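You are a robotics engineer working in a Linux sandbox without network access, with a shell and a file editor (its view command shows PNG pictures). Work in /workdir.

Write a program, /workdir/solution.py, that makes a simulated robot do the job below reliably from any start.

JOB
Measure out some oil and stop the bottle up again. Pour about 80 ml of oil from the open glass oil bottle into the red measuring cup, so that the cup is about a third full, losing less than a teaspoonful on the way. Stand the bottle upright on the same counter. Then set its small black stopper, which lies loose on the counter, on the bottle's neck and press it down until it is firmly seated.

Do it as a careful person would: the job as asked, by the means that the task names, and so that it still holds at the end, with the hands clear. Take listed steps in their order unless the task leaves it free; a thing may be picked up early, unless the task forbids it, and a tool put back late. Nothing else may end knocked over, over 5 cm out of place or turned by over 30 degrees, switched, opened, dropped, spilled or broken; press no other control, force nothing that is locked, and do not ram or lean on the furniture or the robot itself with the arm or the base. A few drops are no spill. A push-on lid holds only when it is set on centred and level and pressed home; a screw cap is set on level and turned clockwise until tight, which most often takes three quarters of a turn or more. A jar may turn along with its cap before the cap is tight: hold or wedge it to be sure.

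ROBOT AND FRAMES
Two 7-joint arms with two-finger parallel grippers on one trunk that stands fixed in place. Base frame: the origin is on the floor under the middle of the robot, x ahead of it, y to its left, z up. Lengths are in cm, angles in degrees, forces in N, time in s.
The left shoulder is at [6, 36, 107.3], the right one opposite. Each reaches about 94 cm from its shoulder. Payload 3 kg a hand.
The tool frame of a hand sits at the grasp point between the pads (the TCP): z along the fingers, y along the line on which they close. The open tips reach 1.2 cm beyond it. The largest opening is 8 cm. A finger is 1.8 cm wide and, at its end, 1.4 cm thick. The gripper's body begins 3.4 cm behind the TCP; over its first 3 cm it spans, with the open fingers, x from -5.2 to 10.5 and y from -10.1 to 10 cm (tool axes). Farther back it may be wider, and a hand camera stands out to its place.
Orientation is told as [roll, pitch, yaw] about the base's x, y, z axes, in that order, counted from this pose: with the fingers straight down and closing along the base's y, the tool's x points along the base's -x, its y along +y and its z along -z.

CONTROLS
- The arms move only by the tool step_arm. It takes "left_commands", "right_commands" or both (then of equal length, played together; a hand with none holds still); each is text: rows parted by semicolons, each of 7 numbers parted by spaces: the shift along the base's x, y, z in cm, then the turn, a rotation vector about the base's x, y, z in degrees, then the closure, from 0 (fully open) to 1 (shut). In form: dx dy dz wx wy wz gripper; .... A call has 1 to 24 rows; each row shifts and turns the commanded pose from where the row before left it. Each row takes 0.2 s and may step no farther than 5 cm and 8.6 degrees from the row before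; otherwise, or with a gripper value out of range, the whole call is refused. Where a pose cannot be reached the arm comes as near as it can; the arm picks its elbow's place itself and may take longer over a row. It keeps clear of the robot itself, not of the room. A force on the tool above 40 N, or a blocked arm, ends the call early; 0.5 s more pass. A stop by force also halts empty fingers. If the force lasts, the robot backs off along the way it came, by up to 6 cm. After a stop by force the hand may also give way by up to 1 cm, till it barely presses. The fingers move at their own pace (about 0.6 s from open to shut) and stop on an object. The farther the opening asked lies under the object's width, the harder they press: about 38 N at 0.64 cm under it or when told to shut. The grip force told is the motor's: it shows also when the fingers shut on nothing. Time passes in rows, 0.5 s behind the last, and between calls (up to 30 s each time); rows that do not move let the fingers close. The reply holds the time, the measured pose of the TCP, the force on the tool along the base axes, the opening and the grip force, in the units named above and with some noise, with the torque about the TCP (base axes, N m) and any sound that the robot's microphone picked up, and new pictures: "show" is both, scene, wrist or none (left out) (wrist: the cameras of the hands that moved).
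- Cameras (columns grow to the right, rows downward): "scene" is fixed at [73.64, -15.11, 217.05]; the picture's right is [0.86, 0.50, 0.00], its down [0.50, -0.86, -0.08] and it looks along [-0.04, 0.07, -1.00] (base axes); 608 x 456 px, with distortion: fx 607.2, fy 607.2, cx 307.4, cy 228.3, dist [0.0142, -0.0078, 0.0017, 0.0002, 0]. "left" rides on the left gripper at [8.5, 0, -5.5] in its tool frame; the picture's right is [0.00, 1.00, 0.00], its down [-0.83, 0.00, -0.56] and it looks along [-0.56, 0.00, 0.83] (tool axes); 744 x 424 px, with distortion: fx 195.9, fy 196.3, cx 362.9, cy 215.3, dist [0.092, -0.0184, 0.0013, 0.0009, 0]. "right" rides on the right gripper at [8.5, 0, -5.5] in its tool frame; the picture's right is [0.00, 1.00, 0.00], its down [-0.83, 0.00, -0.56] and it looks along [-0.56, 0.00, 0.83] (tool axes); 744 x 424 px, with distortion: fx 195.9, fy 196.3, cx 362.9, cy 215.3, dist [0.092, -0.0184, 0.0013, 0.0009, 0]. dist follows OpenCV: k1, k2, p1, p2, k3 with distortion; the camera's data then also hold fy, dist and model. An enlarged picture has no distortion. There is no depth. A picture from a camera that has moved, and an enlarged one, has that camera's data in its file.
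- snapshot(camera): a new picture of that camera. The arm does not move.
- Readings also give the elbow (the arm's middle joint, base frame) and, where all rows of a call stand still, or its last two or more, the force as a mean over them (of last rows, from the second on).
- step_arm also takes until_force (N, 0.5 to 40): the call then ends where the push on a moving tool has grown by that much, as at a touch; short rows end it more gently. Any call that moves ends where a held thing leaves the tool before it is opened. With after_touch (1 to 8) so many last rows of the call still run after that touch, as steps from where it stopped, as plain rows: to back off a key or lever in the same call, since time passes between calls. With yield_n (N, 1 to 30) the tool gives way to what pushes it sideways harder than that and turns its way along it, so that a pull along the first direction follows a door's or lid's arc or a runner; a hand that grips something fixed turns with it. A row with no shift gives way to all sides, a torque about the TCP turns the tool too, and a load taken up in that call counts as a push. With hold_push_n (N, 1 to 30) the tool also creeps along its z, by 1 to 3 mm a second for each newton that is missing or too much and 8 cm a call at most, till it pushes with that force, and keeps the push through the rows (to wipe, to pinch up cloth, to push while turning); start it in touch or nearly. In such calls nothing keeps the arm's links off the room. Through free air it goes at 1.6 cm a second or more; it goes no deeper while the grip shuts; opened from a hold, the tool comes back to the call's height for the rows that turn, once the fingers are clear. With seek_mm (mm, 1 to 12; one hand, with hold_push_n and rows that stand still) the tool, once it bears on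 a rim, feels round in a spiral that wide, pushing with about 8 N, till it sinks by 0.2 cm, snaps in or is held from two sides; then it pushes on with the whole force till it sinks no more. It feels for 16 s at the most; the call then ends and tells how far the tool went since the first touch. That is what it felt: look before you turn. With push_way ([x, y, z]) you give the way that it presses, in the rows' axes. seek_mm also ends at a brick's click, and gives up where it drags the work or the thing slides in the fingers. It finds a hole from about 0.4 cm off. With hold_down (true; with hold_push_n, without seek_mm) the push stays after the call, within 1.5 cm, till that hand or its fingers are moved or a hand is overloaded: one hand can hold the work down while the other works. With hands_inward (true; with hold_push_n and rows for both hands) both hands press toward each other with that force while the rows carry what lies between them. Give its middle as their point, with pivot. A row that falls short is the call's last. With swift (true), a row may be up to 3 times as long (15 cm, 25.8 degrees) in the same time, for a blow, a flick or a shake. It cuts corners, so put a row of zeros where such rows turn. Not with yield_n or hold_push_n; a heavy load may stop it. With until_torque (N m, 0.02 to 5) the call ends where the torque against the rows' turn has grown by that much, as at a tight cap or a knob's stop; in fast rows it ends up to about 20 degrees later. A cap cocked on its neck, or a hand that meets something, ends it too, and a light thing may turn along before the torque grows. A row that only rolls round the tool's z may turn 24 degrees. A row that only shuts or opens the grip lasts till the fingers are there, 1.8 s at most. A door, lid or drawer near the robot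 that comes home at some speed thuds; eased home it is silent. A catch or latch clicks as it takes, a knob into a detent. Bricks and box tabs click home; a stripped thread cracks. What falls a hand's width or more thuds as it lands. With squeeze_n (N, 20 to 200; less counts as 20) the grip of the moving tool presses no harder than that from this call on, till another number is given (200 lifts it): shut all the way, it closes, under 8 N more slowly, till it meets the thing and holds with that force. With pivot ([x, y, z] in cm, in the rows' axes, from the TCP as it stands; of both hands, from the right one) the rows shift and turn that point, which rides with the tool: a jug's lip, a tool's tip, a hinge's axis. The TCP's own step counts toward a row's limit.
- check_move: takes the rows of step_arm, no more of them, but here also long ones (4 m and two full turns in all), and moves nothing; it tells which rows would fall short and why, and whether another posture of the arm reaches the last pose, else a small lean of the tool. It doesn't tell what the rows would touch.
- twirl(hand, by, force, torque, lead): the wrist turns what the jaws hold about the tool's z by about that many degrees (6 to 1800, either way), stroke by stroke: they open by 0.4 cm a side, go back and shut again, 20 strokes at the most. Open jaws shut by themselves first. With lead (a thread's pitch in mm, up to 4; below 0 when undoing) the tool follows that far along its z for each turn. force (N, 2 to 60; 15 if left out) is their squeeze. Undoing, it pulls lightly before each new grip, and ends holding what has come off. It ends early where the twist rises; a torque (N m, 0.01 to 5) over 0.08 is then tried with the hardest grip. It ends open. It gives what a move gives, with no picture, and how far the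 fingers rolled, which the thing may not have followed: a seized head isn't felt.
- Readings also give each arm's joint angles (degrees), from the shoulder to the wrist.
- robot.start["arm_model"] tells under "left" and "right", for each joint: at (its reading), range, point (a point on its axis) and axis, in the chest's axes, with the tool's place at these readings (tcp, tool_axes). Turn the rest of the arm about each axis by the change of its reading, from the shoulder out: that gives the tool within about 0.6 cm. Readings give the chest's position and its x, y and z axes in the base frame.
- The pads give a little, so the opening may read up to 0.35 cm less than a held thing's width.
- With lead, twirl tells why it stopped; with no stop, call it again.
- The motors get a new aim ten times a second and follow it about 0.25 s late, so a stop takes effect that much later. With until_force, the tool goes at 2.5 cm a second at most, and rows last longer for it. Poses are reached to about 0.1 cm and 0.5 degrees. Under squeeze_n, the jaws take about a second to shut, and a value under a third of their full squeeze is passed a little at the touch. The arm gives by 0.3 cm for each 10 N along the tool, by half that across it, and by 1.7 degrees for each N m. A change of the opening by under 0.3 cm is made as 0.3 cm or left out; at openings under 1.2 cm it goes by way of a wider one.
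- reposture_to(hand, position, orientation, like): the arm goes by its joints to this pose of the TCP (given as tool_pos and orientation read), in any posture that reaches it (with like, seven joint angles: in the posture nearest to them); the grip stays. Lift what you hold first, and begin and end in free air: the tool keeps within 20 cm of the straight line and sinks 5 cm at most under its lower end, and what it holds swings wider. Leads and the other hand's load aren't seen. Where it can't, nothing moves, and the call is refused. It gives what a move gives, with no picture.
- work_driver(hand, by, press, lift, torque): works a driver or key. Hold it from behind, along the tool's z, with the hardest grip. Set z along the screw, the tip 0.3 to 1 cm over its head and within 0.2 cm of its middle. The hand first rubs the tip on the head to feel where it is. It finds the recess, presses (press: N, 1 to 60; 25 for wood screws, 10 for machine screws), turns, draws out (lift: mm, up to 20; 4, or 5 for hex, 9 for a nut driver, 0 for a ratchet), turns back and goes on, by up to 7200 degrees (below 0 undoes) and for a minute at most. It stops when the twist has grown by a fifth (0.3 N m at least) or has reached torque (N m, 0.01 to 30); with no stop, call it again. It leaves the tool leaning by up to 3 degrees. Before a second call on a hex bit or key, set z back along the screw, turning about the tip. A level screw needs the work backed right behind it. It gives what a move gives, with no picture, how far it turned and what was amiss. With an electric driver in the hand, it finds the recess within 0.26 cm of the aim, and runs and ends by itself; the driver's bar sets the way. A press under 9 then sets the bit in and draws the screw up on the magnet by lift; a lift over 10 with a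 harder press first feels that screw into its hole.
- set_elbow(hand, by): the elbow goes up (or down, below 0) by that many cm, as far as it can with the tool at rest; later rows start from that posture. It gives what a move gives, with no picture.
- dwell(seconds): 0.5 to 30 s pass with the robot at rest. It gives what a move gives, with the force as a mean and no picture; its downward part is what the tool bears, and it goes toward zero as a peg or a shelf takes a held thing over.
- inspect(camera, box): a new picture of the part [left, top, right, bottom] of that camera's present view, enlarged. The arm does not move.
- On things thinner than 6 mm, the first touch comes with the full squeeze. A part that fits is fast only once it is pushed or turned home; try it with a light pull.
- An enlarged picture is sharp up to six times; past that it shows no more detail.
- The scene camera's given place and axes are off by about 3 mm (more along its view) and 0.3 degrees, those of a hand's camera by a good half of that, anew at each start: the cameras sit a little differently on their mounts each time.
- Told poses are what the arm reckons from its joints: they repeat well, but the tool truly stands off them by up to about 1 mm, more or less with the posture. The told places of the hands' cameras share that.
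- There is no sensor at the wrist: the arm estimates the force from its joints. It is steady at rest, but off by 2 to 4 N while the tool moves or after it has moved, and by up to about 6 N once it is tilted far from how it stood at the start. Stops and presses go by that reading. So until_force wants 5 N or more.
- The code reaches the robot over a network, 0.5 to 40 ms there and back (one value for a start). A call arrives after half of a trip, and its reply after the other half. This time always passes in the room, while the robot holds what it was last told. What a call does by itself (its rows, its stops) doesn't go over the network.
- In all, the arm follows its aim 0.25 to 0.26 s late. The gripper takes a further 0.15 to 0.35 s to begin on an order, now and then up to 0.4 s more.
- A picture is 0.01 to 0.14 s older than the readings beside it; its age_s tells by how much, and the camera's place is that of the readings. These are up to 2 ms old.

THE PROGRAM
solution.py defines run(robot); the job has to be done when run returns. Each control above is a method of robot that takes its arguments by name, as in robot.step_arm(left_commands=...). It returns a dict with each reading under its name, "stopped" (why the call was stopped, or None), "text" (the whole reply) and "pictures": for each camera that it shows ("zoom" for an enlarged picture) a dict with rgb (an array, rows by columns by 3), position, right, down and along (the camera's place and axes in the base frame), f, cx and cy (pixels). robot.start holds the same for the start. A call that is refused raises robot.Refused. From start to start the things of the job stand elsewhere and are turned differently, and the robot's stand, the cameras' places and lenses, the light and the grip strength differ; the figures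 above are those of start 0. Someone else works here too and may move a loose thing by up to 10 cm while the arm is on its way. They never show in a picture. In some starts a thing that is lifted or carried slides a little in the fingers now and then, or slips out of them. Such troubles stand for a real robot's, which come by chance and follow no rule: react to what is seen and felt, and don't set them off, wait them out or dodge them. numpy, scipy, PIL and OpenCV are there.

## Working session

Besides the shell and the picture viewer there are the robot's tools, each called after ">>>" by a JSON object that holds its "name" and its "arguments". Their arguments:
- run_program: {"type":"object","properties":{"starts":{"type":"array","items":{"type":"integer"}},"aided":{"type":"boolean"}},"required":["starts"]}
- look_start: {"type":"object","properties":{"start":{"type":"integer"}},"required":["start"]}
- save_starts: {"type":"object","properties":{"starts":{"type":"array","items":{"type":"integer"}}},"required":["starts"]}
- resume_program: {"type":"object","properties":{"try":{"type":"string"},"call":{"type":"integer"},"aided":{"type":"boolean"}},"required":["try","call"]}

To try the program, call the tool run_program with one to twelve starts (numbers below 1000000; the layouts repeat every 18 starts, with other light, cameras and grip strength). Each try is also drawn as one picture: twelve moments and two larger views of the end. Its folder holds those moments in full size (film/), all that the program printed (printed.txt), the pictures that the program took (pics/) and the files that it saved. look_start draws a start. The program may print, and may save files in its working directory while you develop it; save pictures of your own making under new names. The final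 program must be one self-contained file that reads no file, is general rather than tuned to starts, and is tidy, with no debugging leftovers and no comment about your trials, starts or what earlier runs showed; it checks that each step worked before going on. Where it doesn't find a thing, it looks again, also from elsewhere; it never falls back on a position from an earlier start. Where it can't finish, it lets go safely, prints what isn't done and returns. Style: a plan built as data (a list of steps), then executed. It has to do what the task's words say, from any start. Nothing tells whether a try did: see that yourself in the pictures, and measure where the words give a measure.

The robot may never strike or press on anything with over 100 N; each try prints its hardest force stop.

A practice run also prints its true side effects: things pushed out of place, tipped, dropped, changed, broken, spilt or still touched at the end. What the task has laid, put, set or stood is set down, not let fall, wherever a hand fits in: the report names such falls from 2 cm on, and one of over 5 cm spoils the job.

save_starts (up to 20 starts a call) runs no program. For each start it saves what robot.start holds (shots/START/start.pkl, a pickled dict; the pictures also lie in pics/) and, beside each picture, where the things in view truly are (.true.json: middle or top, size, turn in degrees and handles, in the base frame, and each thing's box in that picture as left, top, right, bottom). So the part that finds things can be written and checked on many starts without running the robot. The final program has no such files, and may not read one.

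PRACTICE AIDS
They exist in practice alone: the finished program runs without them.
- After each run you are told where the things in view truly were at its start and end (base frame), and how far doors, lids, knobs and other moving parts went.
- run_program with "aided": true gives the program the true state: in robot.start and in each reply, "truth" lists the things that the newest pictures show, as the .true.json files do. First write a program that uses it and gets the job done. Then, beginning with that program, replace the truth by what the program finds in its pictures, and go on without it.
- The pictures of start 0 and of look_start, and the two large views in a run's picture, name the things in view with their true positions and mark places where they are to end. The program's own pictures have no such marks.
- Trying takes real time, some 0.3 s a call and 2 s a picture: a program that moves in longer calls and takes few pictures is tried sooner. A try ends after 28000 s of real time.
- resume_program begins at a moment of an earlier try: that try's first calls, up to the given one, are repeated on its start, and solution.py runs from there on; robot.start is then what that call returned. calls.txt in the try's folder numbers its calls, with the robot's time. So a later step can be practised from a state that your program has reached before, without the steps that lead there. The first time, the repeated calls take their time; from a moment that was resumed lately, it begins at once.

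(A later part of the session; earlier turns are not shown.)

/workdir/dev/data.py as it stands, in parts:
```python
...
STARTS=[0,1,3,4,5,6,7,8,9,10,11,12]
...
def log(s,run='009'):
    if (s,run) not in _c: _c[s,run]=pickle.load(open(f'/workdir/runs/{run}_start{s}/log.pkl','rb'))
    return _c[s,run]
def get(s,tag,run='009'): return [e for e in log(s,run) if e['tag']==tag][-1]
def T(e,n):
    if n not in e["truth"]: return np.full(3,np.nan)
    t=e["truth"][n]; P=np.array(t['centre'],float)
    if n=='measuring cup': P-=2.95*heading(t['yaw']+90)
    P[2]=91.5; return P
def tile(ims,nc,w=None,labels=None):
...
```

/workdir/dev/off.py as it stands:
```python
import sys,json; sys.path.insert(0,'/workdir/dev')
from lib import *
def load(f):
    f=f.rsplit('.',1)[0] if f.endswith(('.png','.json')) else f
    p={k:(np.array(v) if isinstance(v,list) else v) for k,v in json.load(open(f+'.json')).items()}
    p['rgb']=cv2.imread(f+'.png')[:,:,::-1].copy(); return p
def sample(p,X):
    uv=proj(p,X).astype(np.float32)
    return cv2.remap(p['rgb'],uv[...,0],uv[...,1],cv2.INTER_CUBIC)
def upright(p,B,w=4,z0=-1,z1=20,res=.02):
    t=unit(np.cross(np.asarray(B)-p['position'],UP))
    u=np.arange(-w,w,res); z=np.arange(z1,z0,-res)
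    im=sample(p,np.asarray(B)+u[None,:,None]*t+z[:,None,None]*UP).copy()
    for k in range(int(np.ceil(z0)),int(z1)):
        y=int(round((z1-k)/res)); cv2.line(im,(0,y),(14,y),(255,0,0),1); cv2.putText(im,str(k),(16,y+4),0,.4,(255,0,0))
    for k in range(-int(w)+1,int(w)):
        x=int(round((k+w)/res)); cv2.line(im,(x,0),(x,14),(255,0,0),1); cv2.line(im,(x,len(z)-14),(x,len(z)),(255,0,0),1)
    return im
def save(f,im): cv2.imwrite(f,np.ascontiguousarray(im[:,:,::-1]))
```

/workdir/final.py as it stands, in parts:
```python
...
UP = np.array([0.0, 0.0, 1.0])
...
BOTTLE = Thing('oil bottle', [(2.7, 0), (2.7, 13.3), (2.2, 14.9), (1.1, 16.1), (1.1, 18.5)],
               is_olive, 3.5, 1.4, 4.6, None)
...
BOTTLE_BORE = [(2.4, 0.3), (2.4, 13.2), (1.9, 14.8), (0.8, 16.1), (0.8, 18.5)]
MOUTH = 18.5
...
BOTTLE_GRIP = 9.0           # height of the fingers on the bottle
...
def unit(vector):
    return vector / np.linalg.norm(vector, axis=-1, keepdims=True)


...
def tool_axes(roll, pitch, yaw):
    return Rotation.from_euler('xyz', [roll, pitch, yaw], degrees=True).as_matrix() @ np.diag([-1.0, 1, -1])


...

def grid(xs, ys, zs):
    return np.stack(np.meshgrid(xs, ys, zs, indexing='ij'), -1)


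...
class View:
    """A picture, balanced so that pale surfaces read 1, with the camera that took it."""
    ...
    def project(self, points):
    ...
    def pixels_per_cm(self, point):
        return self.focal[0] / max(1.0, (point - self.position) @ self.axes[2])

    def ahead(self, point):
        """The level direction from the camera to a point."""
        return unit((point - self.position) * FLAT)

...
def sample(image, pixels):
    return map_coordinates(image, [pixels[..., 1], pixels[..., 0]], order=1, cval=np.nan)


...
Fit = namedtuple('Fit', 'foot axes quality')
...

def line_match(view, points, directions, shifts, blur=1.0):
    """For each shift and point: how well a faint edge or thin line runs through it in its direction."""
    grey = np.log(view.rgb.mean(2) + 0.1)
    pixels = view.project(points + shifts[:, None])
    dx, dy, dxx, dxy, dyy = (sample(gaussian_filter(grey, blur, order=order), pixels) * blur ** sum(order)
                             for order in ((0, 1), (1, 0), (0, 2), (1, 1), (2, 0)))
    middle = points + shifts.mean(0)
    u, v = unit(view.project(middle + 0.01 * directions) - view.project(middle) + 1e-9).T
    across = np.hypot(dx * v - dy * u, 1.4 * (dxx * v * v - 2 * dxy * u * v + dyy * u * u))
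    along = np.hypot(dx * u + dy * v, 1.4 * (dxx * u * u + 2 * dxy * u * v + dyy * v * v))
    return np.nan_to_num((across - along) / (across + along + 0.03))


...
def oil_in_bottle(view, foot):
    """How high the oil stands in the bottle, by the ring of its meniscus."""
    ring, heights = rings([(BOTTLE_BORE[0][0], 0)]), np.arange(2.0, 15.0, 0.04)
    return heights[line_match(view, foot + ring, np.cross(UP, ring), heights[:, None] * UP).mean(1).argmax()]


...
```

```bash
cd /workdir; sed -n 290,480p final.py
```

```text
    walls = [pair for profile in (BOTTLE.profile, BOTTLE_BORE) for pair in zip(profile, profile[1:])]
    lines = []
    for side in (-1, 1):
        for (r0, z0), (r1, z1) in walls:
            cosine = (r0 + (r1 - r0) / (z1 - z0) * (view.position[2] - foot[2] - z0)) / apart(view.position, foot)
            if abs(cosine) < 0.9:
                out = side * np.sqrt(1 - cosine ** 2) * view.across(foot) - cosine * view.ahead(foot)
                lines.append(np.linspace(r0 * out + z0 * UP, r1 * out + z1 * UP, int(3 * (z1 - z0)) + 2)[1:-1])
    return foot + np.concatenate(lines), np.concatenate([np.gradient(line, axis=0) for line in lines])


def fit_bottle(view, guess, sideways=1.5, deep=1.5):
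    """Slide the upright bottle over the counter until the contours of both its sides meet the picture's."""
    foot, blur = guess, max(1.0, 0.06 * view.pixels_per_cm(guess + BOTTLE_GRIP * UP))
    for width, depth, spacing in ((sideways, deep, 0.08), (0.15, min(deep, 0.4), 0.015)):
        steps = grid(np.arange(-width, width, spacing), np.unique(np.linspace(-depth, depth, 15)), [0.0])
        shifts = steps.reshape(-1, 3) @ np.array([view.across(foot), view.ahead(foot), UP])
        match = np.minimum(*np.split(line_match(view, *glass_lines(view, foot), shifts, blur), 2, axis=1)).mean(1)
        foot = foot + shifts[match.argmax()]
    in_range = abs((foot - guess) @ view.ahead(guess)) < deep + 0.3
    return Fit(foot, np.eye(3), match.max() if in_range else 0.0)


def oil_in_bottle(view, foot):
    """How high the oil stands in the bottle, by the ring of its meniscus."""
    ring, heights = rings([(BOTTLE_BORE[0][0], 0)]), np.arange(2.0, 15.0, 0.04)
    return heights[line_match(view, foot + ring, np.cross(UP, ring), heights[:, None] * UP).mean(1).argmax()]


def oil_in_cup(view, foot):
    """Millilitres in the cup, by the height at which grey oil gives way to pure red on the far wall."""
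    heights = np.arange(0.0, 4.4, 0.01)
    around = heading(bearing(view.ahead(foot)) + np.arange(-50.0, 51.0))
    wall = foot + (4.0 + 0.05 * heights[:, None, None]) * around + heights[:, None, None] * UP
    greyness = np.median(np.nan_to_num(sample(view.rgb[..., 1:].mean(2), view.project(wall))), axis=1)
    fall = -10 * gaussian_filter1d(greyness, 4, order=1)
    return max(0.0, CUP_ML_PER_CM * (heights[fall.argmax()] - CUP_ZERO)) if fall.max() > 0.035 else 0.0


def room_on_counter(view, bottle):
    """Places round the bottle, and how far the counter is bare about each once the bottle is gone."""
    spacing = 0.25
    places = bottle + grid(np.arange(-30, 14, spacing), np.arange(-16, 16, spacing), [0.0])[:, :, 0]
    pixels = view.project(places)
    grey = np.log(np.nan_to_num(sample(view.rgb.mean(2), pixels)) + 0.1)
    plain = (np.hypot(*np.gradient(gaussian_filter(grey, 0.8))) < 0.05) & (grey > np.log(0.6))
    covered = np.zeros(view.rgb.shape[:2], np.uint8)
    shape = view.project(bottle + rings([(3.7, -0.5), (3.7, MOUTH)]))
    cv2.fillConvexPoly(covered, cv2.convexHull(shape.astype(np.int32)), 1)
    bare = plain | ((sample(covered.astype(float), pixels) > 0.5) & (apart(places, bottle) < 11))
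    room = cv2.distanceTransform(np.pad(bare, 1).astype(np.uint8), cv2.DIST_L2, 5)[1:-1, 1:-1] * spacing
    return places.reshape(-1, 3), room.ravel()


# ---------------------------------------------------------------------------------------------
# Moving


class Arm:
    """One arm with its gripper and its camera."""

    def __init__(self, robot, side):
        self.robot, self.side, self.holding = robot, side, None
        self.note(robot.start)
        self.closure = float(np.clip(1 - self.opening / 8, 0, 1))
        self.lens, self.lens_pose = View(robot.start['pictures'][side]), (self.position, self.axes)

    def note(self, reply):
        self.position = np.array(reply[self.side + '_tool_pos'], float)
        self.axes = tool_axes(*reply[self.side + '_orientation'])
        self.opening, self.clock = reply[self.side + '_opening'], reply['clock']
        if self.holding and self.opening < self.holding.profile[1][0]:
            thing, self.holding = self.holding, None
            raise Slipped(f'the {thing.name} slipped out of the fingers')

    def play(self, steps, **options):
        """Run steps of (shift, rotation vector); returns the reply of the last call that was made."""
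        for first in range(0, len(steps), 24):
            rows = (' '.join(f'{value:.3f}' for value in (*step, self.closure)) for step in steps[first:first + 24])
            reply = self.robot.step_arm(show='none', **{self.side + '_commands': '; '.join(rows)}, **options)
            self.note(reply)
            if reply['stopped']:
                break
        return reply

    def steps_through(self, poses, cm, degrees):
        position, axes, steps = self.position, self.axes, []
        for next_position, next_axes in poses:
            shift = next_position - position
            twist = np.degrees(Rotation.from_matrix(next_axes @ axes.T).as_rotvec())
            count = int(max(np.linalg.norm(shift) / cm, np.linalg.norm(twist) / degrees)) + 1
            steps += [np.append(shift, twist) / count] * count
            position, axes = next_position, next_axes
        return steps

    def follow(self, poses, cm=3.0, degrees=6.0, within=0.5):
        """Go through the poses in free air and make sure of the last one."""
        for path in (poses, poses[-1:], poses[-1:]):
            stopped = self.play(self.steps_through(path, cm, degrees))['stopped']
            if stopped:
                raise Blocked(f'the {self.side} arm was {stopped}')
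            if np.linalg.norm(poses[-1][0] - self.position) < within:
                return
        raise Blocked(f'the {self.side} arm cannot reach {np.round(poses[-1][0])}')

    def move(self, position, axes=None, **pace):
        self.follow([(np.asarray(position, float), self.axes if axes is None else axes)], **pace)

    def lower(self, depth, force):
        """Go straight down until the hand pushes with this force; returns the reply."""
        return self.play(self.steps_through([(self.position - depth * UP, self.axes)], 0.2, 1.0), until_force=force)

    def take_posture(self, posture):
        self.note(self.robot.reposture_to(hand=self.side, position=list(posture.position),
                                          orientation=list(posture.orientation), like=list(posture.joints)))

    def open_to(self, opening):
        self.closure = 1 - opening / 8
        self.play([np.zeros(6)] * 3)

    def grasp(self, thing):
        """Shut the fingers; tells whether they have closed on something as wide as the thing."""
        self.open_to(0)
        if abs(self.opening - 2 * thing.profile[1][0] + 0.1) < 0.35:
            self.holding = thing
        return self.holding is not None

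    def release(self, opening):
        """Let go by degrees, so that neither finger drags the thing along."""
        width, self.holding = self.opening, None
        for gap in (0.3, 0.6, 1.1):
            self.open_to(width + gap)
        self.open_to(opening)

    def look_from(self, place, yaw, pitch):
        """Bring the camera to this place, or as near to it as the arm gets."""
        position, axes = self.lens_pose
        mount = axes.T @ (self.lens.position - position)
        self.move(place - down_hand(yaw, pitch) @ mount, down_hand(yaw, pitch), cm=4.0, degrees=8.0, within=np.inf)

    def zoom(self, foot, radius, height):
        """An enlarged view of the upright cylinder that stands on `foot`."""
        position, axes = self.lens_pose
        points = (foot + rings([(radius, 0), (radius, height)]) - self.position) @ self.axes @ axes.T + position
        pixels, size = self.lens.project(points), np.array(self.lens.rgb.shape[1::-1])
        low = np.clip(pixels.min(0) - 6, 0, size - 40)
        high = np.clip(pixels.max(0) + 6, low + 40, size)
        return View(self.robot.inspect(camera=self.side, box=[int(v) for v in (*low, *high)])['pictures']['zoom'])


# ---------------------------------------------------------------------------------------------
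# The job


class Job:
    """The steps of the job, and what they have found out so far."""

    def __init__(self, robot):
        self.robot = robot
        self.left, self.right = Arm(robot, 'left'), Arm(robot, 'right')
        self.cup = self.bottle = self.stopper = None        # their feet on the counter
        self.spot = None                                    # where the bottle is to stand
        self.oil_height = None                              # in the bottle, when it was taken
        self.tilt = 0                                       # of the bottle in hand
        self.stopper_in_hand = None                         # its foot in the tool's frame

    # Finding

    def search(self, thing, confirm):
        """Find a thing's foot: `confirm` takes a close look at a likely place and returns the foot or None."""
        heights = np.arange(70.0, 112.0, 2.0) if self.cup is None else [self.cup[2]]
        for vantage in [None] + VANTAGES:
            if vantage:
                self.left.look_from(*vantage)
            views = [View(self.robot.snapshot(camera=name)['pictures'][name]) for name in ('scene', 'left', 'right')]
            for place in likely_places(views, thing, heights):
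                foot = confirm(place)
                if foot is not None:
                    return foot
        raise Trouble(f'the {thing.name} was not found')

    def watch_cup(self, place):
        self.left.look_from(np.minimum(place + [-3, 20, 24], [LOOK_REACH, np.inf, np.inf]), -82, 22)
        view = self.left.zoom(place, 7.5, 6)
        fit = fit_outline(view, CUP, fit_outline(view, CUP, place, reach=2.0).foot)
        return fit.foot if fit.quality > 0.5 else None

    def find_bottle(self, arm):
        """Find the bottle from afar; this arm's camera confirms that it stands upright."""
        def confirm(place):
            fit = fit_bottle(arm.zoom(place, 5.2, MOUTH + 1), place, 2.5, 0.0)
```

```bash
cd /workdir; sed -n 478,520p final.py; cat runs/011_start2007/trace.txt | grep -v garlic | grep -v spoon | head -90 | cut -c1-200
```

```text
        """Find the bottle from afar; this arm's camera confirms that it stands upright."""
        def confirm(place):
            fit = fit_bottle(arm.zoom(place, 5.2, MOUTH + 1), place, 2.5, 0.0)
            return fit.foot if fit.quality > 0.15 else None

        self.bottle = self.search(BOTTLE, confirm)

    def see_stopper(self, place, reach=1.5):
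        """The stopper's foot, if the right camera shows it standing on the counter near this place."""
        view = self.right.zoom(place, 2 + reach, 3)
        fit = fit_outline(view, STOPPER, fit_outline(view, STOPPER, place, np.eye(3)[:2], reach=reach).foot, reach=0.3)
        if fit.quality < 0.65 or abs(fit.foot[2] - self.cup[2]) > 1.5:
            return None
        height = (fit.foot[2] + self.cup[2]) / 2
        return fit_outline(view, STOPPER, fit.foot * FLAT + height * UP, np.eye(3)[:2], reach=0.5).foot

    def find_cup(self):
        self.cup = self.search(CUP, self.watch_cup)

    # The bottle

    def take_bottle(self):
        self.right.open_to(8)
        self.withdraw()
        self.right.take_posture(LEVEL_POSTURE)
        for _ in range(4):
            self.find_bottle(self.right)
            self.spot = self.choose_spot()
            if self.reach_round_bottle() and self.right.grasp(BOTTLE):
                self.right.move(self.right.position + 8 * UP, cm=1.5)
                return
            self.right.open_to(8)
            self.withdraw()
        raise Trouble('the oil bottle could not be grasped')

    def choose_spot(self):
        """A roomy place near the bottle's own, close enough for the hand to press the stopper down."""
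        places, room = room_on_counter(self.right.zoom(self.bottle - [8, 0, 0], 24, 0), self.bottle)
        reach = apart(places, RIGHT_SHOULDER)
        no_nearer_than_needed = (places[:, 0] >= self.bottle[0]) | (reach > PRESS_REACH - 3)
        fit_for_it = (room > 3.5) & (reach <= PRESS_REACH) & no_nearer_than_needed
        cost = apart(places, self.bottle) + 3 * np.maximum(6.5 - room, 0)
        return places[fit_for_it][cost[fit_for_it].argmin()] if fit_for_it.any() else self.bottle
      truth oil bottle [88.0, -14.5, 100.7] 0
      truth measuring cup [74.2, 10.2, 94.0] 0
      truth oil bottle stopper [66.4, -4.0, 92.6] 0
STEP find the measuring cup
   likely_places [5] [array([77.  ,  9.64, 92.  ]), array([74.09,  6.73, 94.  ]), array([79.91, 14.  , 88.  ])]
    4 3.4 left [75.36, 19.67, 114.04] 8.0 F [-1.9, -0.2, -0.7]  
   watch_cup [6] [77.05 10.19 91.69]
STEP take the oil bottle
    6 4.6 right [60.83, -33.66, 123.91] 8.0 F [-0.2, -0.9, -0.5]  
    7 6.7 right [50.0, -21.97, 126.95] 8.0 F [-0.1, 0.8, -0.3]  
    8 10.3 right [49.99, -22.07, 127.0] 8.0 F [3.1, -2.4, -0.1]  
   likely_places [9] [array([ 87.64, -13.73,  91.69])]
   fit_bottle [10] (array([ 87.76, -14.38,  91.69]), 0.43)
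   choose_spot [11] [ 79.76 -14.13  91.69]
    14 13.6 right [71.81, -12.86, 100.67] 8.0 F [2.3, -3.6, 0.7]  
   fit_bottle [12] (array([ 88.25, -14.27,  91.69]), 0.54)
   oil_in_bottle [12] 11.840000000000009
    16 15.1 right [79.31, -13.5, 100.74] 8.0 F [1.6, -3.4, 0.4]  
   fit_bottle [13] (array([ 88.65, -14.32,  91.69]), 0.54)
   oil_in_bottle [13] 11.72000000000001
    18 16.1 right [83.16, -13.87, 100.76] 8.0 F [2.3, -4.0, -0.4]  
   fit_bottle [14] (array([ 88.42, -14.29,  91.69]), 0.55)
    20 17.4 right [88.67, -14.31, 100.67] 8.0 F [0.4, -3.3, -1.1]  
   fit_bottle [15] (array([ 88.48, -14.32,  91.69]), 0.24)
      truth oil bottle [88.0, -14.2, 100.8] 1
    22 19.0 right [88.65, -14.35, 100.7] 5.28 F [1.6, -4.5, -0.7]  
      truth oil bottle [88.0, -14.2, 105.0] 0
    23 21.2 right [88.64, -14.32, 108.6] 5.24 F [2.0, -4.6, -4.6]  
STEP pour 80 ml of oil into the cup
   spill_tilt [15] 80
   read_cup [16] 0.0
      truth oil bottle [71.5, -14.2, 105.0] 0
    25 23.0 right [72.16, -14.35, 108.63] 5.24 F [2.9, -3.0, -3.8]  
      truth oil bottle [70.7, 0.1, 103.6] 50
    26 26.6 right [72.62, 2.52, 105.56] 5.24 F [2.1, -5.7, -3.0]  
   read_cup [17] 0.0
   read_cup [18] 0.0
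      truth oil bottle [69.5, -1.9, 101.8] 78
    29 28.9 right [71.7, 1.0, 102.1] 5.24 F [-0.1, -1.8, -2.2]  
   read_cup [19] 0.0
    31 29.7 right [71.83, 1.13, 102.11] 5.24 F [0.2, -2.5, -3.1]  
   read_cup [20] 0.0
    33 30.5 right [71.83, 1.05, 101.98] 5.24 F [0.4, -2.9, -2.1]  
   read_cup [21] 0.0
    35 31.3 right [71.68, 1.12, 102.05] 5.24 F [1.0, -2.7, -2.6]  
   read_cup [22] 0.0
      truth oil bottle [69.6, -1.9, 101.7] 80
    37 32.1 right [71.83, 1.03, 101.83] 5.24 F [1.1, -3.0, -3.1]  
   read_cup [23] 0.0
    39 32.9 right [71.83, 1.08, 101.73] 5.24 F [1.0, -3.0, -3.1]  
   read_cup [24] 0.0
    41 33.8 right [71.74, 1.0, 101.69] 5.24 F [1.0, -2.9, -3.7]  
   read_cup [25] 0.0
    43 34.6 right [71.79, 1.06, 101.57] 5.24 F [1.0, -3.2, -4.0]  
   read_cup [26] 0.0
    45 35.4 right [71.71, 1.06, 101.5] 5.24 F [1.7, -3.5, -3.5]  
   read_cup [27] 0.0
      truth oil bottle [69.7, -1.8, 101.5] 83
    47 36.2 right [71.82, 1.1, 101.47] 5.24 F [1.9, -3.4, -2.9]  
   read_cup [28] 0.0
    49 37.0 right [71.77, 0.99, 101.26] 5.24 F [1.3, -2.5, -3.0]  
   read_cup [29] 0.0
    51 37.8 right [71.73, 1.1, 101.31] 5.24 F [1.3, -3.0, -3.8]  
   read_cup [30] 0.0
      truth oil bottle [69.6, -1.9, 101.2] 85
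    53 38.6 right [71.82, 1.01, 101.06] 5.24 F [1.6, -3.1, -3.9]  
   read_cup [31] 0.0
    55 39.4 right [71.75, 1.09, 101.07] 5.24 F [0.4, -2.0, -3.8]  
   read_cup [32] 0.0
    57 40.2 right [71.78, 1.06, 100.97] 5.24 F [1.1, -1.3, -2.4]  
   read_cup [33] 8.240000000000002
    59 41.0 right [71.79, 1.03, 100.84] 5.24 F [0.4, -2.2, -3.0]  
   read_cup [34] 8.240000000000002
    61 41.7 right [71.82, 1.05, 100.82] 5.24 F [1.1, -2.2, -1.8]  
   read_cup [35] 9.270000000000003
      truth oil bottle [69.5, -1.8, 101.2] 87
    63 42.5 right [71.71, 1.06, 100.91] 5.24 F [1.5, -2.4, -1.1]  
   read_cup [36] 11.330000000000004
      truth oil bottle [69.7, -1.8, 101.4] 88
    65 43.3 right [71.83, 1.1, 101.02] 5.24 F [1.5, -1.2, -2.7]  
   read_cup [37] 16.480000000000004
    67 44.1 right [71.78, 1.1, 101.16] 5.24 F [1.2, -2.9, -2.2]  
   read_cup [38] 22.145000000000003
    69 44.9 right [71.81, 1.14, 101.13] 5.24 F [1.8, -2.4, -2.0]  
   read_cup [39] 26.265
    71 45.7 right [71.75, 1.07, 101.13] 5.24 F [1.6, -1.6, -2.4]  
   read_cup [40] 30.385000000000005
    73 46.5 right [71.86, 1.03, 101.27] 5.24 F [1.4, -1.8, -3.0]  
   read_cup [41] 36.565000000000005
    75 47.3 right [71.82, 1.12, 101.14] 5.24 F [1.4, -2.5, -3.5]  
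```

```bash
cd /workdir; cat > t8.py <<'E'
import sys; sys.path.insert(0,'dev')
from data import *
print([(e['tag'],e['cam'],e['pic']['rgb'].shape[:2]) for e in log(0)])
ims=[];lab=[]
for s in (0,8):
    for t in ('lift','tilted','back'):
        ims.append(get(s,t)['pic']['rgb']); lab.append(f'{s} {t}')
save('v/a.png',tile(ims,3,620,lab))
E
python t8.py
```

```text
Traceback (most recent call last):
  File "/workdir/t8.py", line 3, in <module>
    print([(e['tag'],e['cam'],e['pic']['rgb'].shape[:2]) for e in log(0)])
                     ~^^^^^^^
KeyError: 'cam'
```

View /workdir/v/a.png

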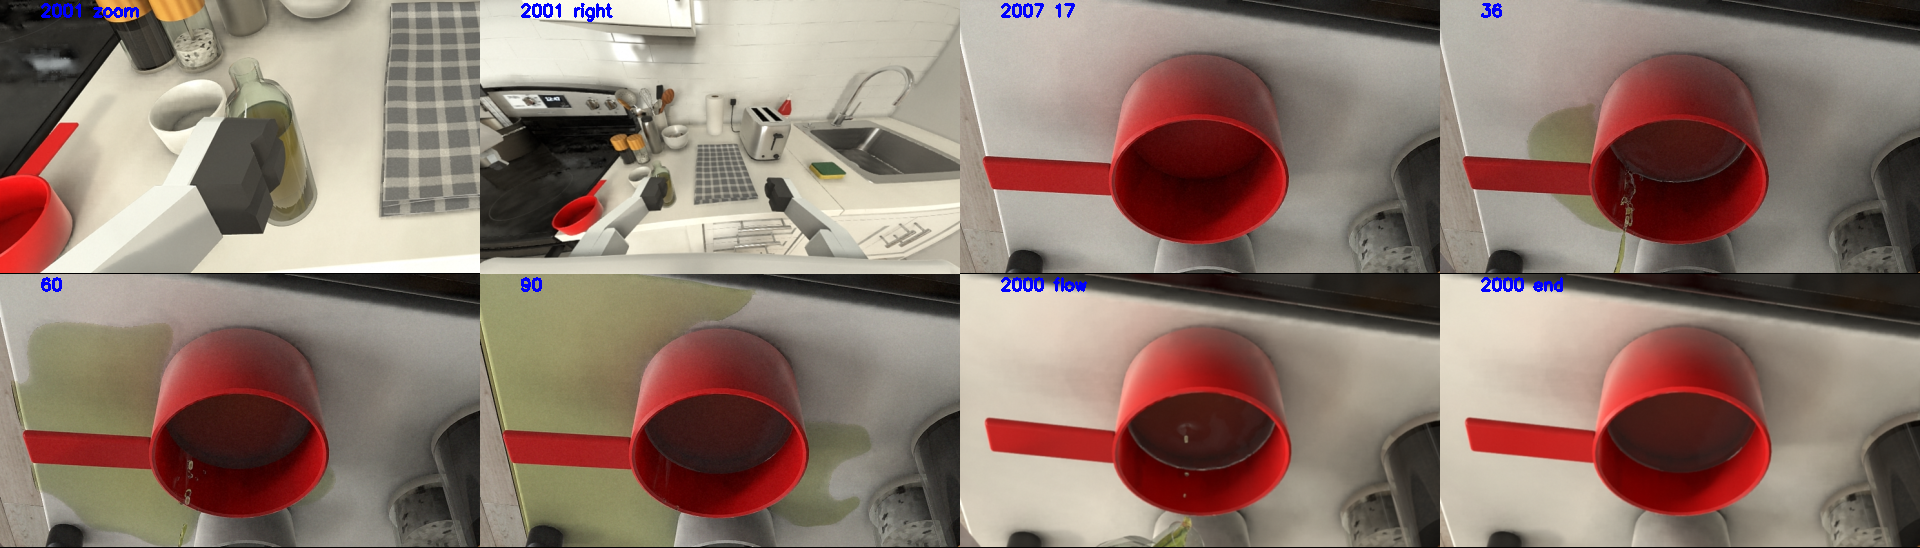

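```bash
cd /workdir; cat > t8.py <<'E'
import sys; sys.path.insert(0,'dev')
from data import *
print([(e['tag'],e['pic']['rgb'].shape[:2]) for e in log(0)], log(0)[0].keys())
ims=[];lab=[]
for s in (0,8):
    for t in ('lift','tilted','back'):
        ims.append(get(s,t)['pic']['rgb']); lab.append(f'{s} {t}')
save('v/a.png',tile(ims,3,620,lab))
E
python t8.py
```

```text
[('survey', (423, 744)), ('pre16', (423, 744)), ('pre7', (423, 744)), ('in', (424, 744)), ('lift', (424, 744)), ('cup', (423, 744)), ('tilted', (424, 744)), ('tiltedL', (423, 744)), ('pour80', (423, 744)), ('pour82', (423, 744)), ('pour84', (423, 744)), ('pour86', (423, 744)), ('pour87', (423, 744)), ('pour88', (423, 744)), ('pour89', (423, 744)), ('done', (423, 744)), ('back', (424, 744)), ('stood', (423, 744)), ('stop24', (423, 744)), ('stop7', (423, 744)), ('slift', (424, 744)), ('neckL', (423, 744)), ('neckL2', (423, 744)), ('neckR', (423, 744)), ('press', (423, 744)), ('end', (423, 744))] dict_keys(['tag', 'pic', 'truth', 'read'])
```

View /workdir/v/a.png

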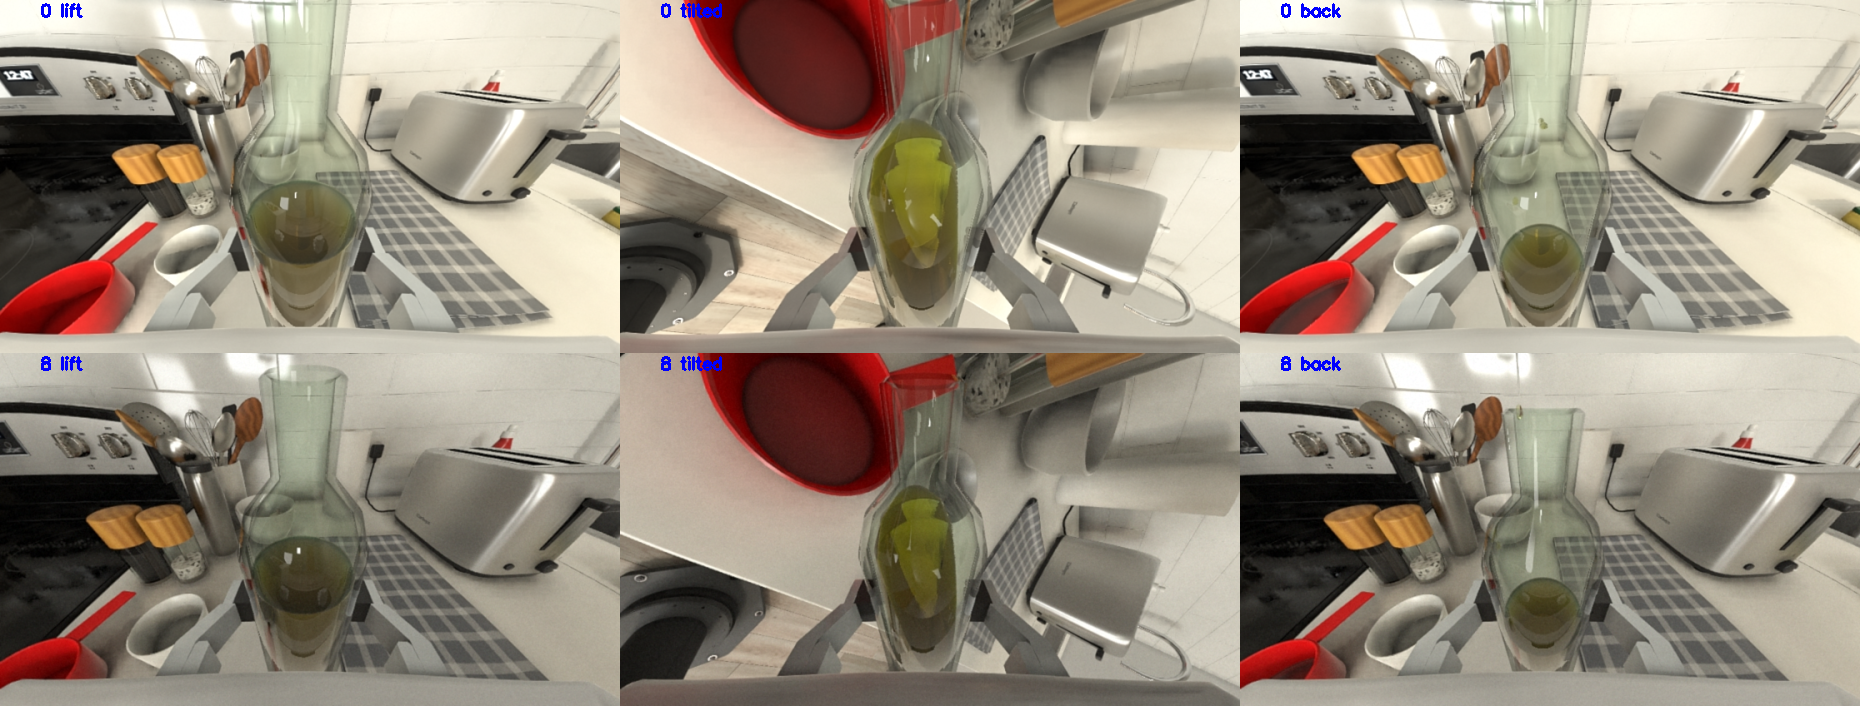

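```bash
cd /workdir; cat > t8.py <<'E'
import sys; sys.path.insert(0,'dev')
from data import *
import final as F
print(get(0,'tilted')['truth']['oil bottle'])
import glob
for d in sorted(glob.glob('runs/009_*')+glob.glob('runs/01[01]_*')):
    L=pickle.load(open(d+'/log.pkl','rb')); out=[]; last=None
    for e in L:
        r=e['read']
        if 'oil bottle' not in e['truth'] or not 5<r['right_opening']<5.5: continue
        if r['right_gripper_force']<5: continue
        A=F.tool_axes(*r['right_orientation']); q=A.T@(np.array(e['truth']['oil bottle']['centre'])-r['right_tool_pos'])
        tl=np.degrees(np.arccos(A[2,0])); q=np.append(q,e['truth']['oil bottle']['tilt']-tl)
        if last is None or np.abs(q-last)[:3].max()>.25 or abs(q[3]-last[3])>1.6: out.append(f"t{r['clock']:.0f}@{tl:.0f}:{np.round(q,1)}"); last=q
    print(d[5:],' '.join(out)[:260])
E
python t8.py
```

```text
{'name': 'oil bottle', 'centre': [74.1, 0.8, 101.7], 'size': [5.4, 5.4, 18.5], 'yaw': 131.0, 'tilt': 76, 'foot_top_z': [95.9, 107.6]}
009_start0 t17@nan:[ 0.3  0.  -0.   nan]
009_start1 t20@nan:[0.2 0.  0.  nan]
009_start10 t18@nan:[ 0.2 -0.  -0.1  nan]
009_start11 t18@0:[ 0.3 -0.1  0.1 -0.2]
009_start12 t19@0:[ 0.2  0.1 -0.  -0.2]
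009_start3 t18@0:[ 0.3 -0.   0.  -0.1]
009_start4 t19@0:[ 0.2  0.   0.1 -0.1]
009_start5 t18@0:[ 0.2 -0.1  0.1 -0.1]
009_start6 t18@0:[ 0.2 -0.  -0.  -0. ]
009_start7 t18@0:[ 0.2  0.  -0.  -0.2]
009_start8 t18@0:[ 0.2 -0.   0.   0. ] t50@0:[-0.4  0.   0.3  1.7]
009_start9 t18@0:[ 0.2  0.  -0.1 -0.2]
010_start1007 t20@0:[0.1 0.  0.  0. ]
011_start2000 t21@0:[ 0.3  0.1  0.2 -0.2]
011_start2001 
011_start2002 t21@0:[ 0.6  0.  -0.1 -0.1]
011_start2003 t20@0:[ 0.4 -0.   0.1 -0. ]
011_start2004 t22@0:[ 0.3  0.   0.  -0.2]
011_start2005 t21@0:[ 0.3  0.  -0.3 -0.3]
011_start2006 t21@nan:[ 0.3 -0.1 -0.2  nan]
011_start2007 t21@0:[-3.6 -0.1 -0.7 -0.3]
```

```bash
cd /workdir; cp final.py dev/final_v1.py; python - <<'E'
s=open('final.py').read()
a=s.index('def line_match('); b=s.index('def oil_in_bottle(')
new='''def line_match(view, points, directions, blur=1.0):
    """For each point: how well a faint edge or thin line runs through it in its direction."""
    grey = np.log(view.rgb.mean(2) + 0.1)
    pixels = view.project(points)
    dx, dy, dxx, dxy, dyy = (sample(gaussian_filter(grey, blur, order=order), pixels) * blur ** sum(order)
                             for order in ((0, 1), (1, 0), (0, 2), (1, 1), (2, 0)))
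    u, v = np.moveaxis(unit(view.project(points + 0.01 * directions) - pixels + 1e-9), -1, 0)
    across = np.hypot(dx * v - dy * u, 1.4 * (dxx * v * v - 2 * dxy * u * v + dyy * u * u))
    along = np.hypot(dx * u + dy * v, 1.4 * (dxx * u * u + 2 * dxy * u * v + dyy * v * v))
    return np.nan_to_num((across - along) / (across + along + 0.03))


def glass_match(view, feet, axis, blur, lowest=0.0):
    """For each foot and axis of the bottle: how well the contours of both its sides meet the picture's."""
    walls = [np.linspace((r0, z0, (r1 - r0) / (z1 - z0)), (r1, z1, (r1 - r0) / (z1 - z0)), int(3 * (z1 - z0)) + 2)[1:-1]
             for profile in (BOTTLE.profile, BOTTLE_BORE) for (r0, z0), (r1, z1) in zip(profile, profile[1:])]
    radius, height, slope = np.concatenate([wall[wall[:, 1] > lowest] for wall in walls]).T[..., None, None]
    eye = view.position - feet
    eye_height = (eye * axis).sum(-1, keepdims=True)
    level = eye - eye_height * axis
    cosine = (radius + slope * (eye_height - height)) / np.linalg.norm(level, axis=-1, keepdims=True)
    sine = np.sqrt(1 - np.minimum(cosine ** 2, 1))
    out = cosine * unit(level) + np.multiply.outer([-1, 1], sine * np.cross(axis, unit(level)))
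    match = line_match(view, feet + radius * out + height * axis, slope * out + axis, blur).min(0)
    return np.average(match, axis=0, weights=np.abs(cosine[..., 0]) < 0.9)


def fit_bottle(view, guess, sideways=1.5, deep=1.5):
    """Slide the upright bottle over the counter until its contours meet the picture's."""
    foot, blur = guess, max(1.0, 0.06 * view.pixels_per_cm(guess + BOTTLE_GRIP * UP))
    for width, depth, spacing in ((sideways, deep, 0.08), (0.15, min(deep, 0.4), 0.015)):
        steps = grid(np.arange(-width, width, spacing), np.unique(np.linspace(-depth, depth, 15)), [0.0])
        feet = foot + steps.reshape(-1, 3) @ np.array([view.across(foot), view.ahead(foot), UP])
        match = glass_match(view, feet, UP, blur)
        foot = feet[match.argmax()]
    in_range = abs((foot - guess) @ view.ahead(guess)) < deep + 0.3
    return Fit(foot, np.eye(3), match.max() if in_range else 0.0)


def fit_held_bottle(view, position, axes):
    """The foot and axes of the bottle, in the frame of the hand that holds it and takes the picture."""
    def pose(grip, side, depth, lean):
        axis = np.stack([np.cos(lean), np.zeros_like(lean), np.sin(lean)], -1)
        neck = np.stack([MOUTH - 3.5 - grip, side, depth], -1)
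        return neck - (MOUTH - 3.5) * axis, axis

    best, span = np.array([BOTTLE_GRIP + 2, 0, 0, 0]), np.array([4.0, 0.2, 1.5, 0.16])
    for counts, blur in (((27, 3, 13, 7), 2.5), ((7, 5, 7, 7), 1.5), ((7, 5, 7, 5), 1.0)):
        trials = best + span * grid(*(np.linspace(-1, 1, count) for count in counts)).reshape(-1, 4)
        foot, axis = pose(*trials.T)
        match = glass_match(view, position + foot @ axes.T, axis @ axes.T, blur, lowest=9.0)
        best, span = trials[match.argmax()], 2.4 * span / (np.array(counts) - 1)
    foot, axis = pose(*best)
    return Fit(foot, axis, match.max())


'''
s=s[:a]+new+s[b:]
s=s.replace('''line_match(view, foot + ring, np.cross(UP, ring), heights[:, None] * UP).mean(1)''','''line_match(view, foot + ring + heights[:, None, None] * UP, np.cross(UP, ring)).mean(1)''')
s=s.replace('''def grid(xs, ys, zs):
    return np.stack(np.meshgrid(xs, ys, zs, indexing='ij'), -1)''','''def grid(*ranges):
    return np.stack(np.meshgrid(*ranges, indexing='ij'), -1)''')
open('final.py','w').write(s)
E
cat > t8.py <<'E'
import sys; sys.path.insert(0,'dev')
from data import *
import final as F, time
for s in STARTS:
    o=''
    for t in ('lift','tilted','back'):
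        e=get(s,t); r=e['read']; A=F.tool_axes(*r['right_orientation']); P=np.array(r['right_tool_pos'])
        t0=time.time(); f=F.fit_held_bottle(F.View(e['pic']),P,A); dt=time.time()-t0
        q=A.T@(np.array(e['truth']['oil bottle']['centre'])-P)
        c=f.foot+9.25*f.axes
        o+=f' | {t} err {np.round(c-q,1)} lean {np.degrees(f.axes[2]):5.1f} q {f.quality:.2f}'
    print(s,o,'%.1fs'%dt)
E
python t8.py; cat t7.py | head -30
```

```text
0  | lift err [ 0.2 -0.1  0.8] lean  -6.2 q 0.32 | tilted err [-5.1 -0.1  0.8] lean  -4.6 q 0.35 | back err [-4.9 -0.1  0.1] lean  -4.3 q 0.38 0.4s
1  | lift err [0.3 0.1 1.1] lean  -7.9 q 0.28 | tilted err [0.2 0.2 0.7] lean  -1.0 q 0.34 | back err [ 0.2  0.2 -0.2] lean   1.3 q 0.41 0.4s
3  | lift err [0.  0.1 1.4] lean  -9.1 q 0.32 | tilted err [-0.   0.2  1.1] lean  -5.2 q 0.41 | back err [0.1 0.2 0.1] lean   2.6 q 0.40 0.3s
4  | lift err [ 0.2 -0.  -0.3] lean  -0.5 q 0.42 | tilted err [0.1 0.  1.2] lean  -9.1 q 0.33 | back err [0.2 0.  0.2] lean  -3.7 q 0.36 0.4s
5  | lift err [0.1 0.1 0. ] lean  -1.0 q 0.49 | tilted err [-0.1 -0.   0.8] lean  -4.0 q 0.36 | back err [ 0.1  0.  -0.1] lean   0.0 q 0.47 0.4s
6  | lift err [-0.2  0.1  0.1] lean   2.4 q 0.45 | tilted err [-0.3  0.2  0.8] lean   2.8 q 0.42 | back err [-0.2  0.1  0.2] lean   5.5 q 0.34 0.4s
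7  | lift err [ 0.1 -0.   0.5] lean  -1.2 q 0.50 | tilted err [-5.  -0.2  1.2] lean  -5.5 q 0.32 | back err [0.1 0.  0.5] lean  -1.0 q 0.46 0.4s
8  | lift err [-0.2  0.   0.3] lean  -0.6 q 0.45 | tilted err [-0.3 -0.   1.3] lean  -5.9 q 0.35 | back err [-5.2 -0.   0.9] lean  -7.6 q 0.31 0.3s
9  | lift err [ 0.1  0.  -0.1] lean   2.2 q 0.38 | tilted err [-0.   0.2  0.2] lean   4.9 q 0.41 | back err [0.1 0.1 0.4] lean  -2.4 q 0.38 0.3s
10  | lift err [ 0.5 -0.   1.3] lean  -8.6 q 0.31 | tilted err [-4.7  0.1  0.6] lean  -4.6 q 0.36 | back err [-4.9 -0.1  0.2] lean  -3.3 q 0.32 0.4s
11  | lift err [-0.   0.2  0.1] lean  -0.6 q 0.44 | tilted err [-0.3  0.2  1.3] lean  -6.5 q 0.34 | back err [0.1 0.1 0. ] lean   0.1 q 0.46 0.4s
12  | lift err [-0.1 -0.3  0.8] lean -10.3 q 0.33 | tilted err [-0.4 -0.3  1.4] lean  -8.8 q 0.39 | back err [-0.2 -0.2  0.2] lean   1.0 q 0.43 0.4s
import sys,time; sys.path.insert(0,'dev')
from data import *
import final as F
rng=np.random.default_rng(0)
for tag in ['survey','pre16','pre7','in','stood','neckL','neckR']:
    E=[];Q=[];N=[];t=time.time()
    for s in STARTS:
        e=get(s,tag); v=F.View(e['pic']); P=T(e,'oil bottle'); a=v.ahead(P); l=v.across(P); dp=0 if 'neck' in tag else 1.5
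        f=F.fit_bottle(v,P+rng.uniform(-.9,.9)*l+rng.uniform(-.6,.6)*dp*a,deep=dp)
        E.append([(f.foot-P)@a,(f.foot-P)@l]); Q.append(f.quality)
        N.append(max(F.fit_bottle(v,P+d,deep=dp).quality for d in (3*l,-3*l,6*l,-6*l,5*a)))
    E=np.array(E); print(tag,'mean',E.mean(0),'sd',E.std(0),'\n  q  ',np.array(Q),'\n  neg',np.array(N))
print([F.spill_tilt(h) for h in (6,8,10,11.8,13,14,15)])
```

```bash
cd /workdir; cat > t9.py <<'E'
import sys; sys.path.insert(0,'dev')
from data import *
import final as F
def contour(view,foot,axis):
    out=[]
    for profile in (F.BOTTLE.profile,F.BOTTLE_BORE):
        for (r0,z0),(r1,z1) in zip(profile,profile[1:]):
            s=(r1-r0)/(z1-z0); eye=view.position-foot; h=eye@axis; lv=eye-h*axis; c=(r0+s*(h-z0))/np.linalg.norm(lv)
            if abs(c)>.9: continue
            for sd in(-1,1):
                o=c*F.unit(lv)+sd*np.sqrt(1-c*c)*np.cross(axis,F.unit(lv))
                out+=list(np.linspace(foot+r0*o+z0*axis,foot+r1*o+z1*axis,int(3*(z1-z0))+2))
    return view.project(np.array(out))
ims=[]
for s,t in ((0,'lift'),(3,'lift'),(7,'tilted'),(8,'back')):
    e=get(s,t); r=e['read']; A=F.tool_axes(*r['right_orientation']); P=np.array(r['right_tool_pos']); v=F.View(e['pic'])
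    foot=np.array(e['truth']['oil bottle']['centre'])-9.25*A[:,0]
    im=cv2.resize(e['pic']['rgb'],None,fx=2.4,fy=2.4,interpolation=cv2.INTER_CUBIC)
    for p in contour(v,foot,A[:,0]): cv2.circle(im,tuple(int(x) for x in (p+.5)*2.4),1,(255,0,0),-1)
    c=int(v.centre[0]*2.4); ims.append(im[:900,c-240:c+240])
save('v/a.png',tile(ims,4))
E
python t9.py
```

```text
(no output)
```

View /workdir/v/a.png

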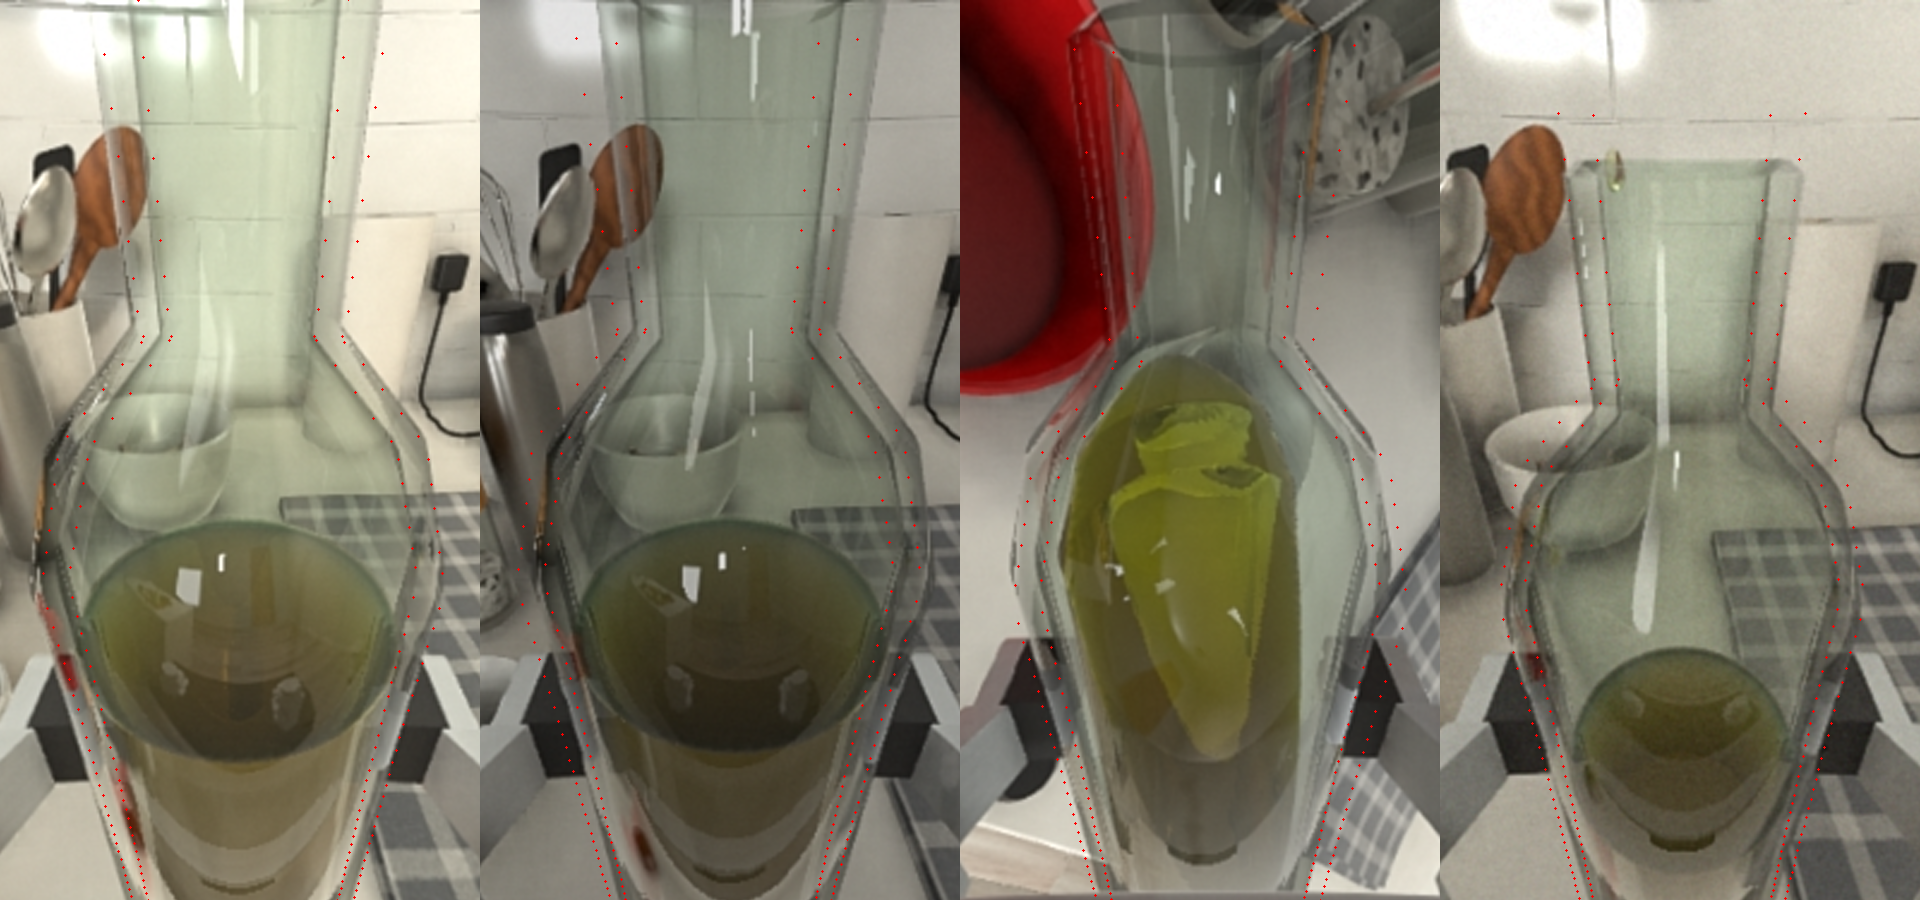

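```bash
cd /workdir; cat > t8.py <<'E'
import sys; sys.path.insert(0,'dev')
from data import *
import final as F, time
from final import grid,glass_match,Fit,MOUTH
def fit(view,position,axes,stages,lowest):
    def pose(grip, side, depth, lean):
        axis = np.stack([np.cos(lean), np.zeros_like(lean), np.sin(lean)], -1)
        neck = np.stack([MOUTH - 3.5 - grip, side, depth], -1)
        return neck - (MOUTH - 3.5) * axis, axis
    best=np.array([11,0,0,0.]); alt=None
    for span,counts,blur in stages:
        trials = best + grid(*(np.linspace(-s,s,c) for s,c in zip(span,counts))).reshape(-1, 4)
        foot, axis = pose(*trials.T)
        match = glass_match(view, position + foot @ axes.T, axis @ axes.T, blur, lowest)
        best=trials[match.argmax()]
        if alt is None: alt=match[np.abs(trials[:,0]-best[0])>1.5].max()/match.max()
    return Fit(*pose(*best),match.max()),alt
for name,b0,lowest in (('a',2.0,9),('b',2.0,4),('c',1.4,9),('d',3,9),('e',2,12)):
    st=[((3.5,.35,1.4,0),(29,13,15,1),b0),((.4,.06,.4,.1),(7,5,7,7),1.4),((.1,.03,.15,.03),(5,5,5,5),1.0)]
    E=[]
    for s in STARTS:
        for t in ('lift','tilted','back'):
            e=get(s,t); r=e['read']; A=F.tool_axes(*r['right_orientation']); P=np.array(r['right_tool_pos'])
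            t0=time.time(); f,alt=fit(F.View(e['pic']),P,A,st,lowest); dt=time.time()-t0
            q=A.T@(np.array(e['truth']['oil bottle']['centre'])-P)
            E.append([*(f.foot+18.5*f.axes-q-[9.25,0,0]),np.degrees(f.axes[2]),f.quality,alt])
    E=np.array(E); print(name,'%.1fs'%dt,'bad',(np.abs(E[:,0])>1).sum(),'\n mean',E.mean(0),'\n sd  ',E.std(0),'\n min ',E.min(0),'\n max ',E.max(0))
E
python t8.py
```

```text
a 0.3s bad 0 
 mean [0.04 0.03 0.14 0.23 0.45 0.66] 
 sd   [0.17 0.12 0.26 0.93 0.04 0.12] 
 min  [-0.43 -0.27 -0.4  -1.72  0.29  0.41] 
 max  [0.32 0.25 0.72 1.91 0.51 0.88]
b 0.5s bad 0 
 mean [-0.02  0.03  0.22 -0.33  0.44  0.73] 
 sd   [0.23 0.11 0.43 1.28 0.04 0.08] 
 min  [-0.64 -0.3  -0.39 -3.82  0.29  0.53] 
 max  [0.37 0.25 1.49 1.91 0.5  0.86]
c 0.4s bad 0 
 mean [0.03 0.04 0.19 0.07 0.45 0.64] 
 sd   [0.17 0.12 0.39 1.44 0.03 0.12] 
 min  [-0.39 -0.27 -0.4  -3.63  0.37  0.39] 
 max  [0.32 0.25 1.54 4.86 0.51 0.83]
d 0.3s bad 1 
 mean [-0.16  0.06  0.35  0.6   0.43  0.76] 
 sd   [0.85 0.12 0.53 2.24 0.05 0.12] 
 min  [-5.07 -0.18 -0.47 -4.67  0.28  0.47] 
 max  [0.26 0.3  1.77 6.57 0.51 0.98]
e 0.2s bad 0 
 mean [-0.01  0.05  0.27  0.8   0.46  0.46] 
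 sd   [0.19 0.13 0.49 3.16 0.04 0.14] 
 min  [-0.55 -0.27 -0.39 -6.57  0.38  0.18] 
 max  [0.32 0.31 1.37 7.43 0.54 0.76]
```

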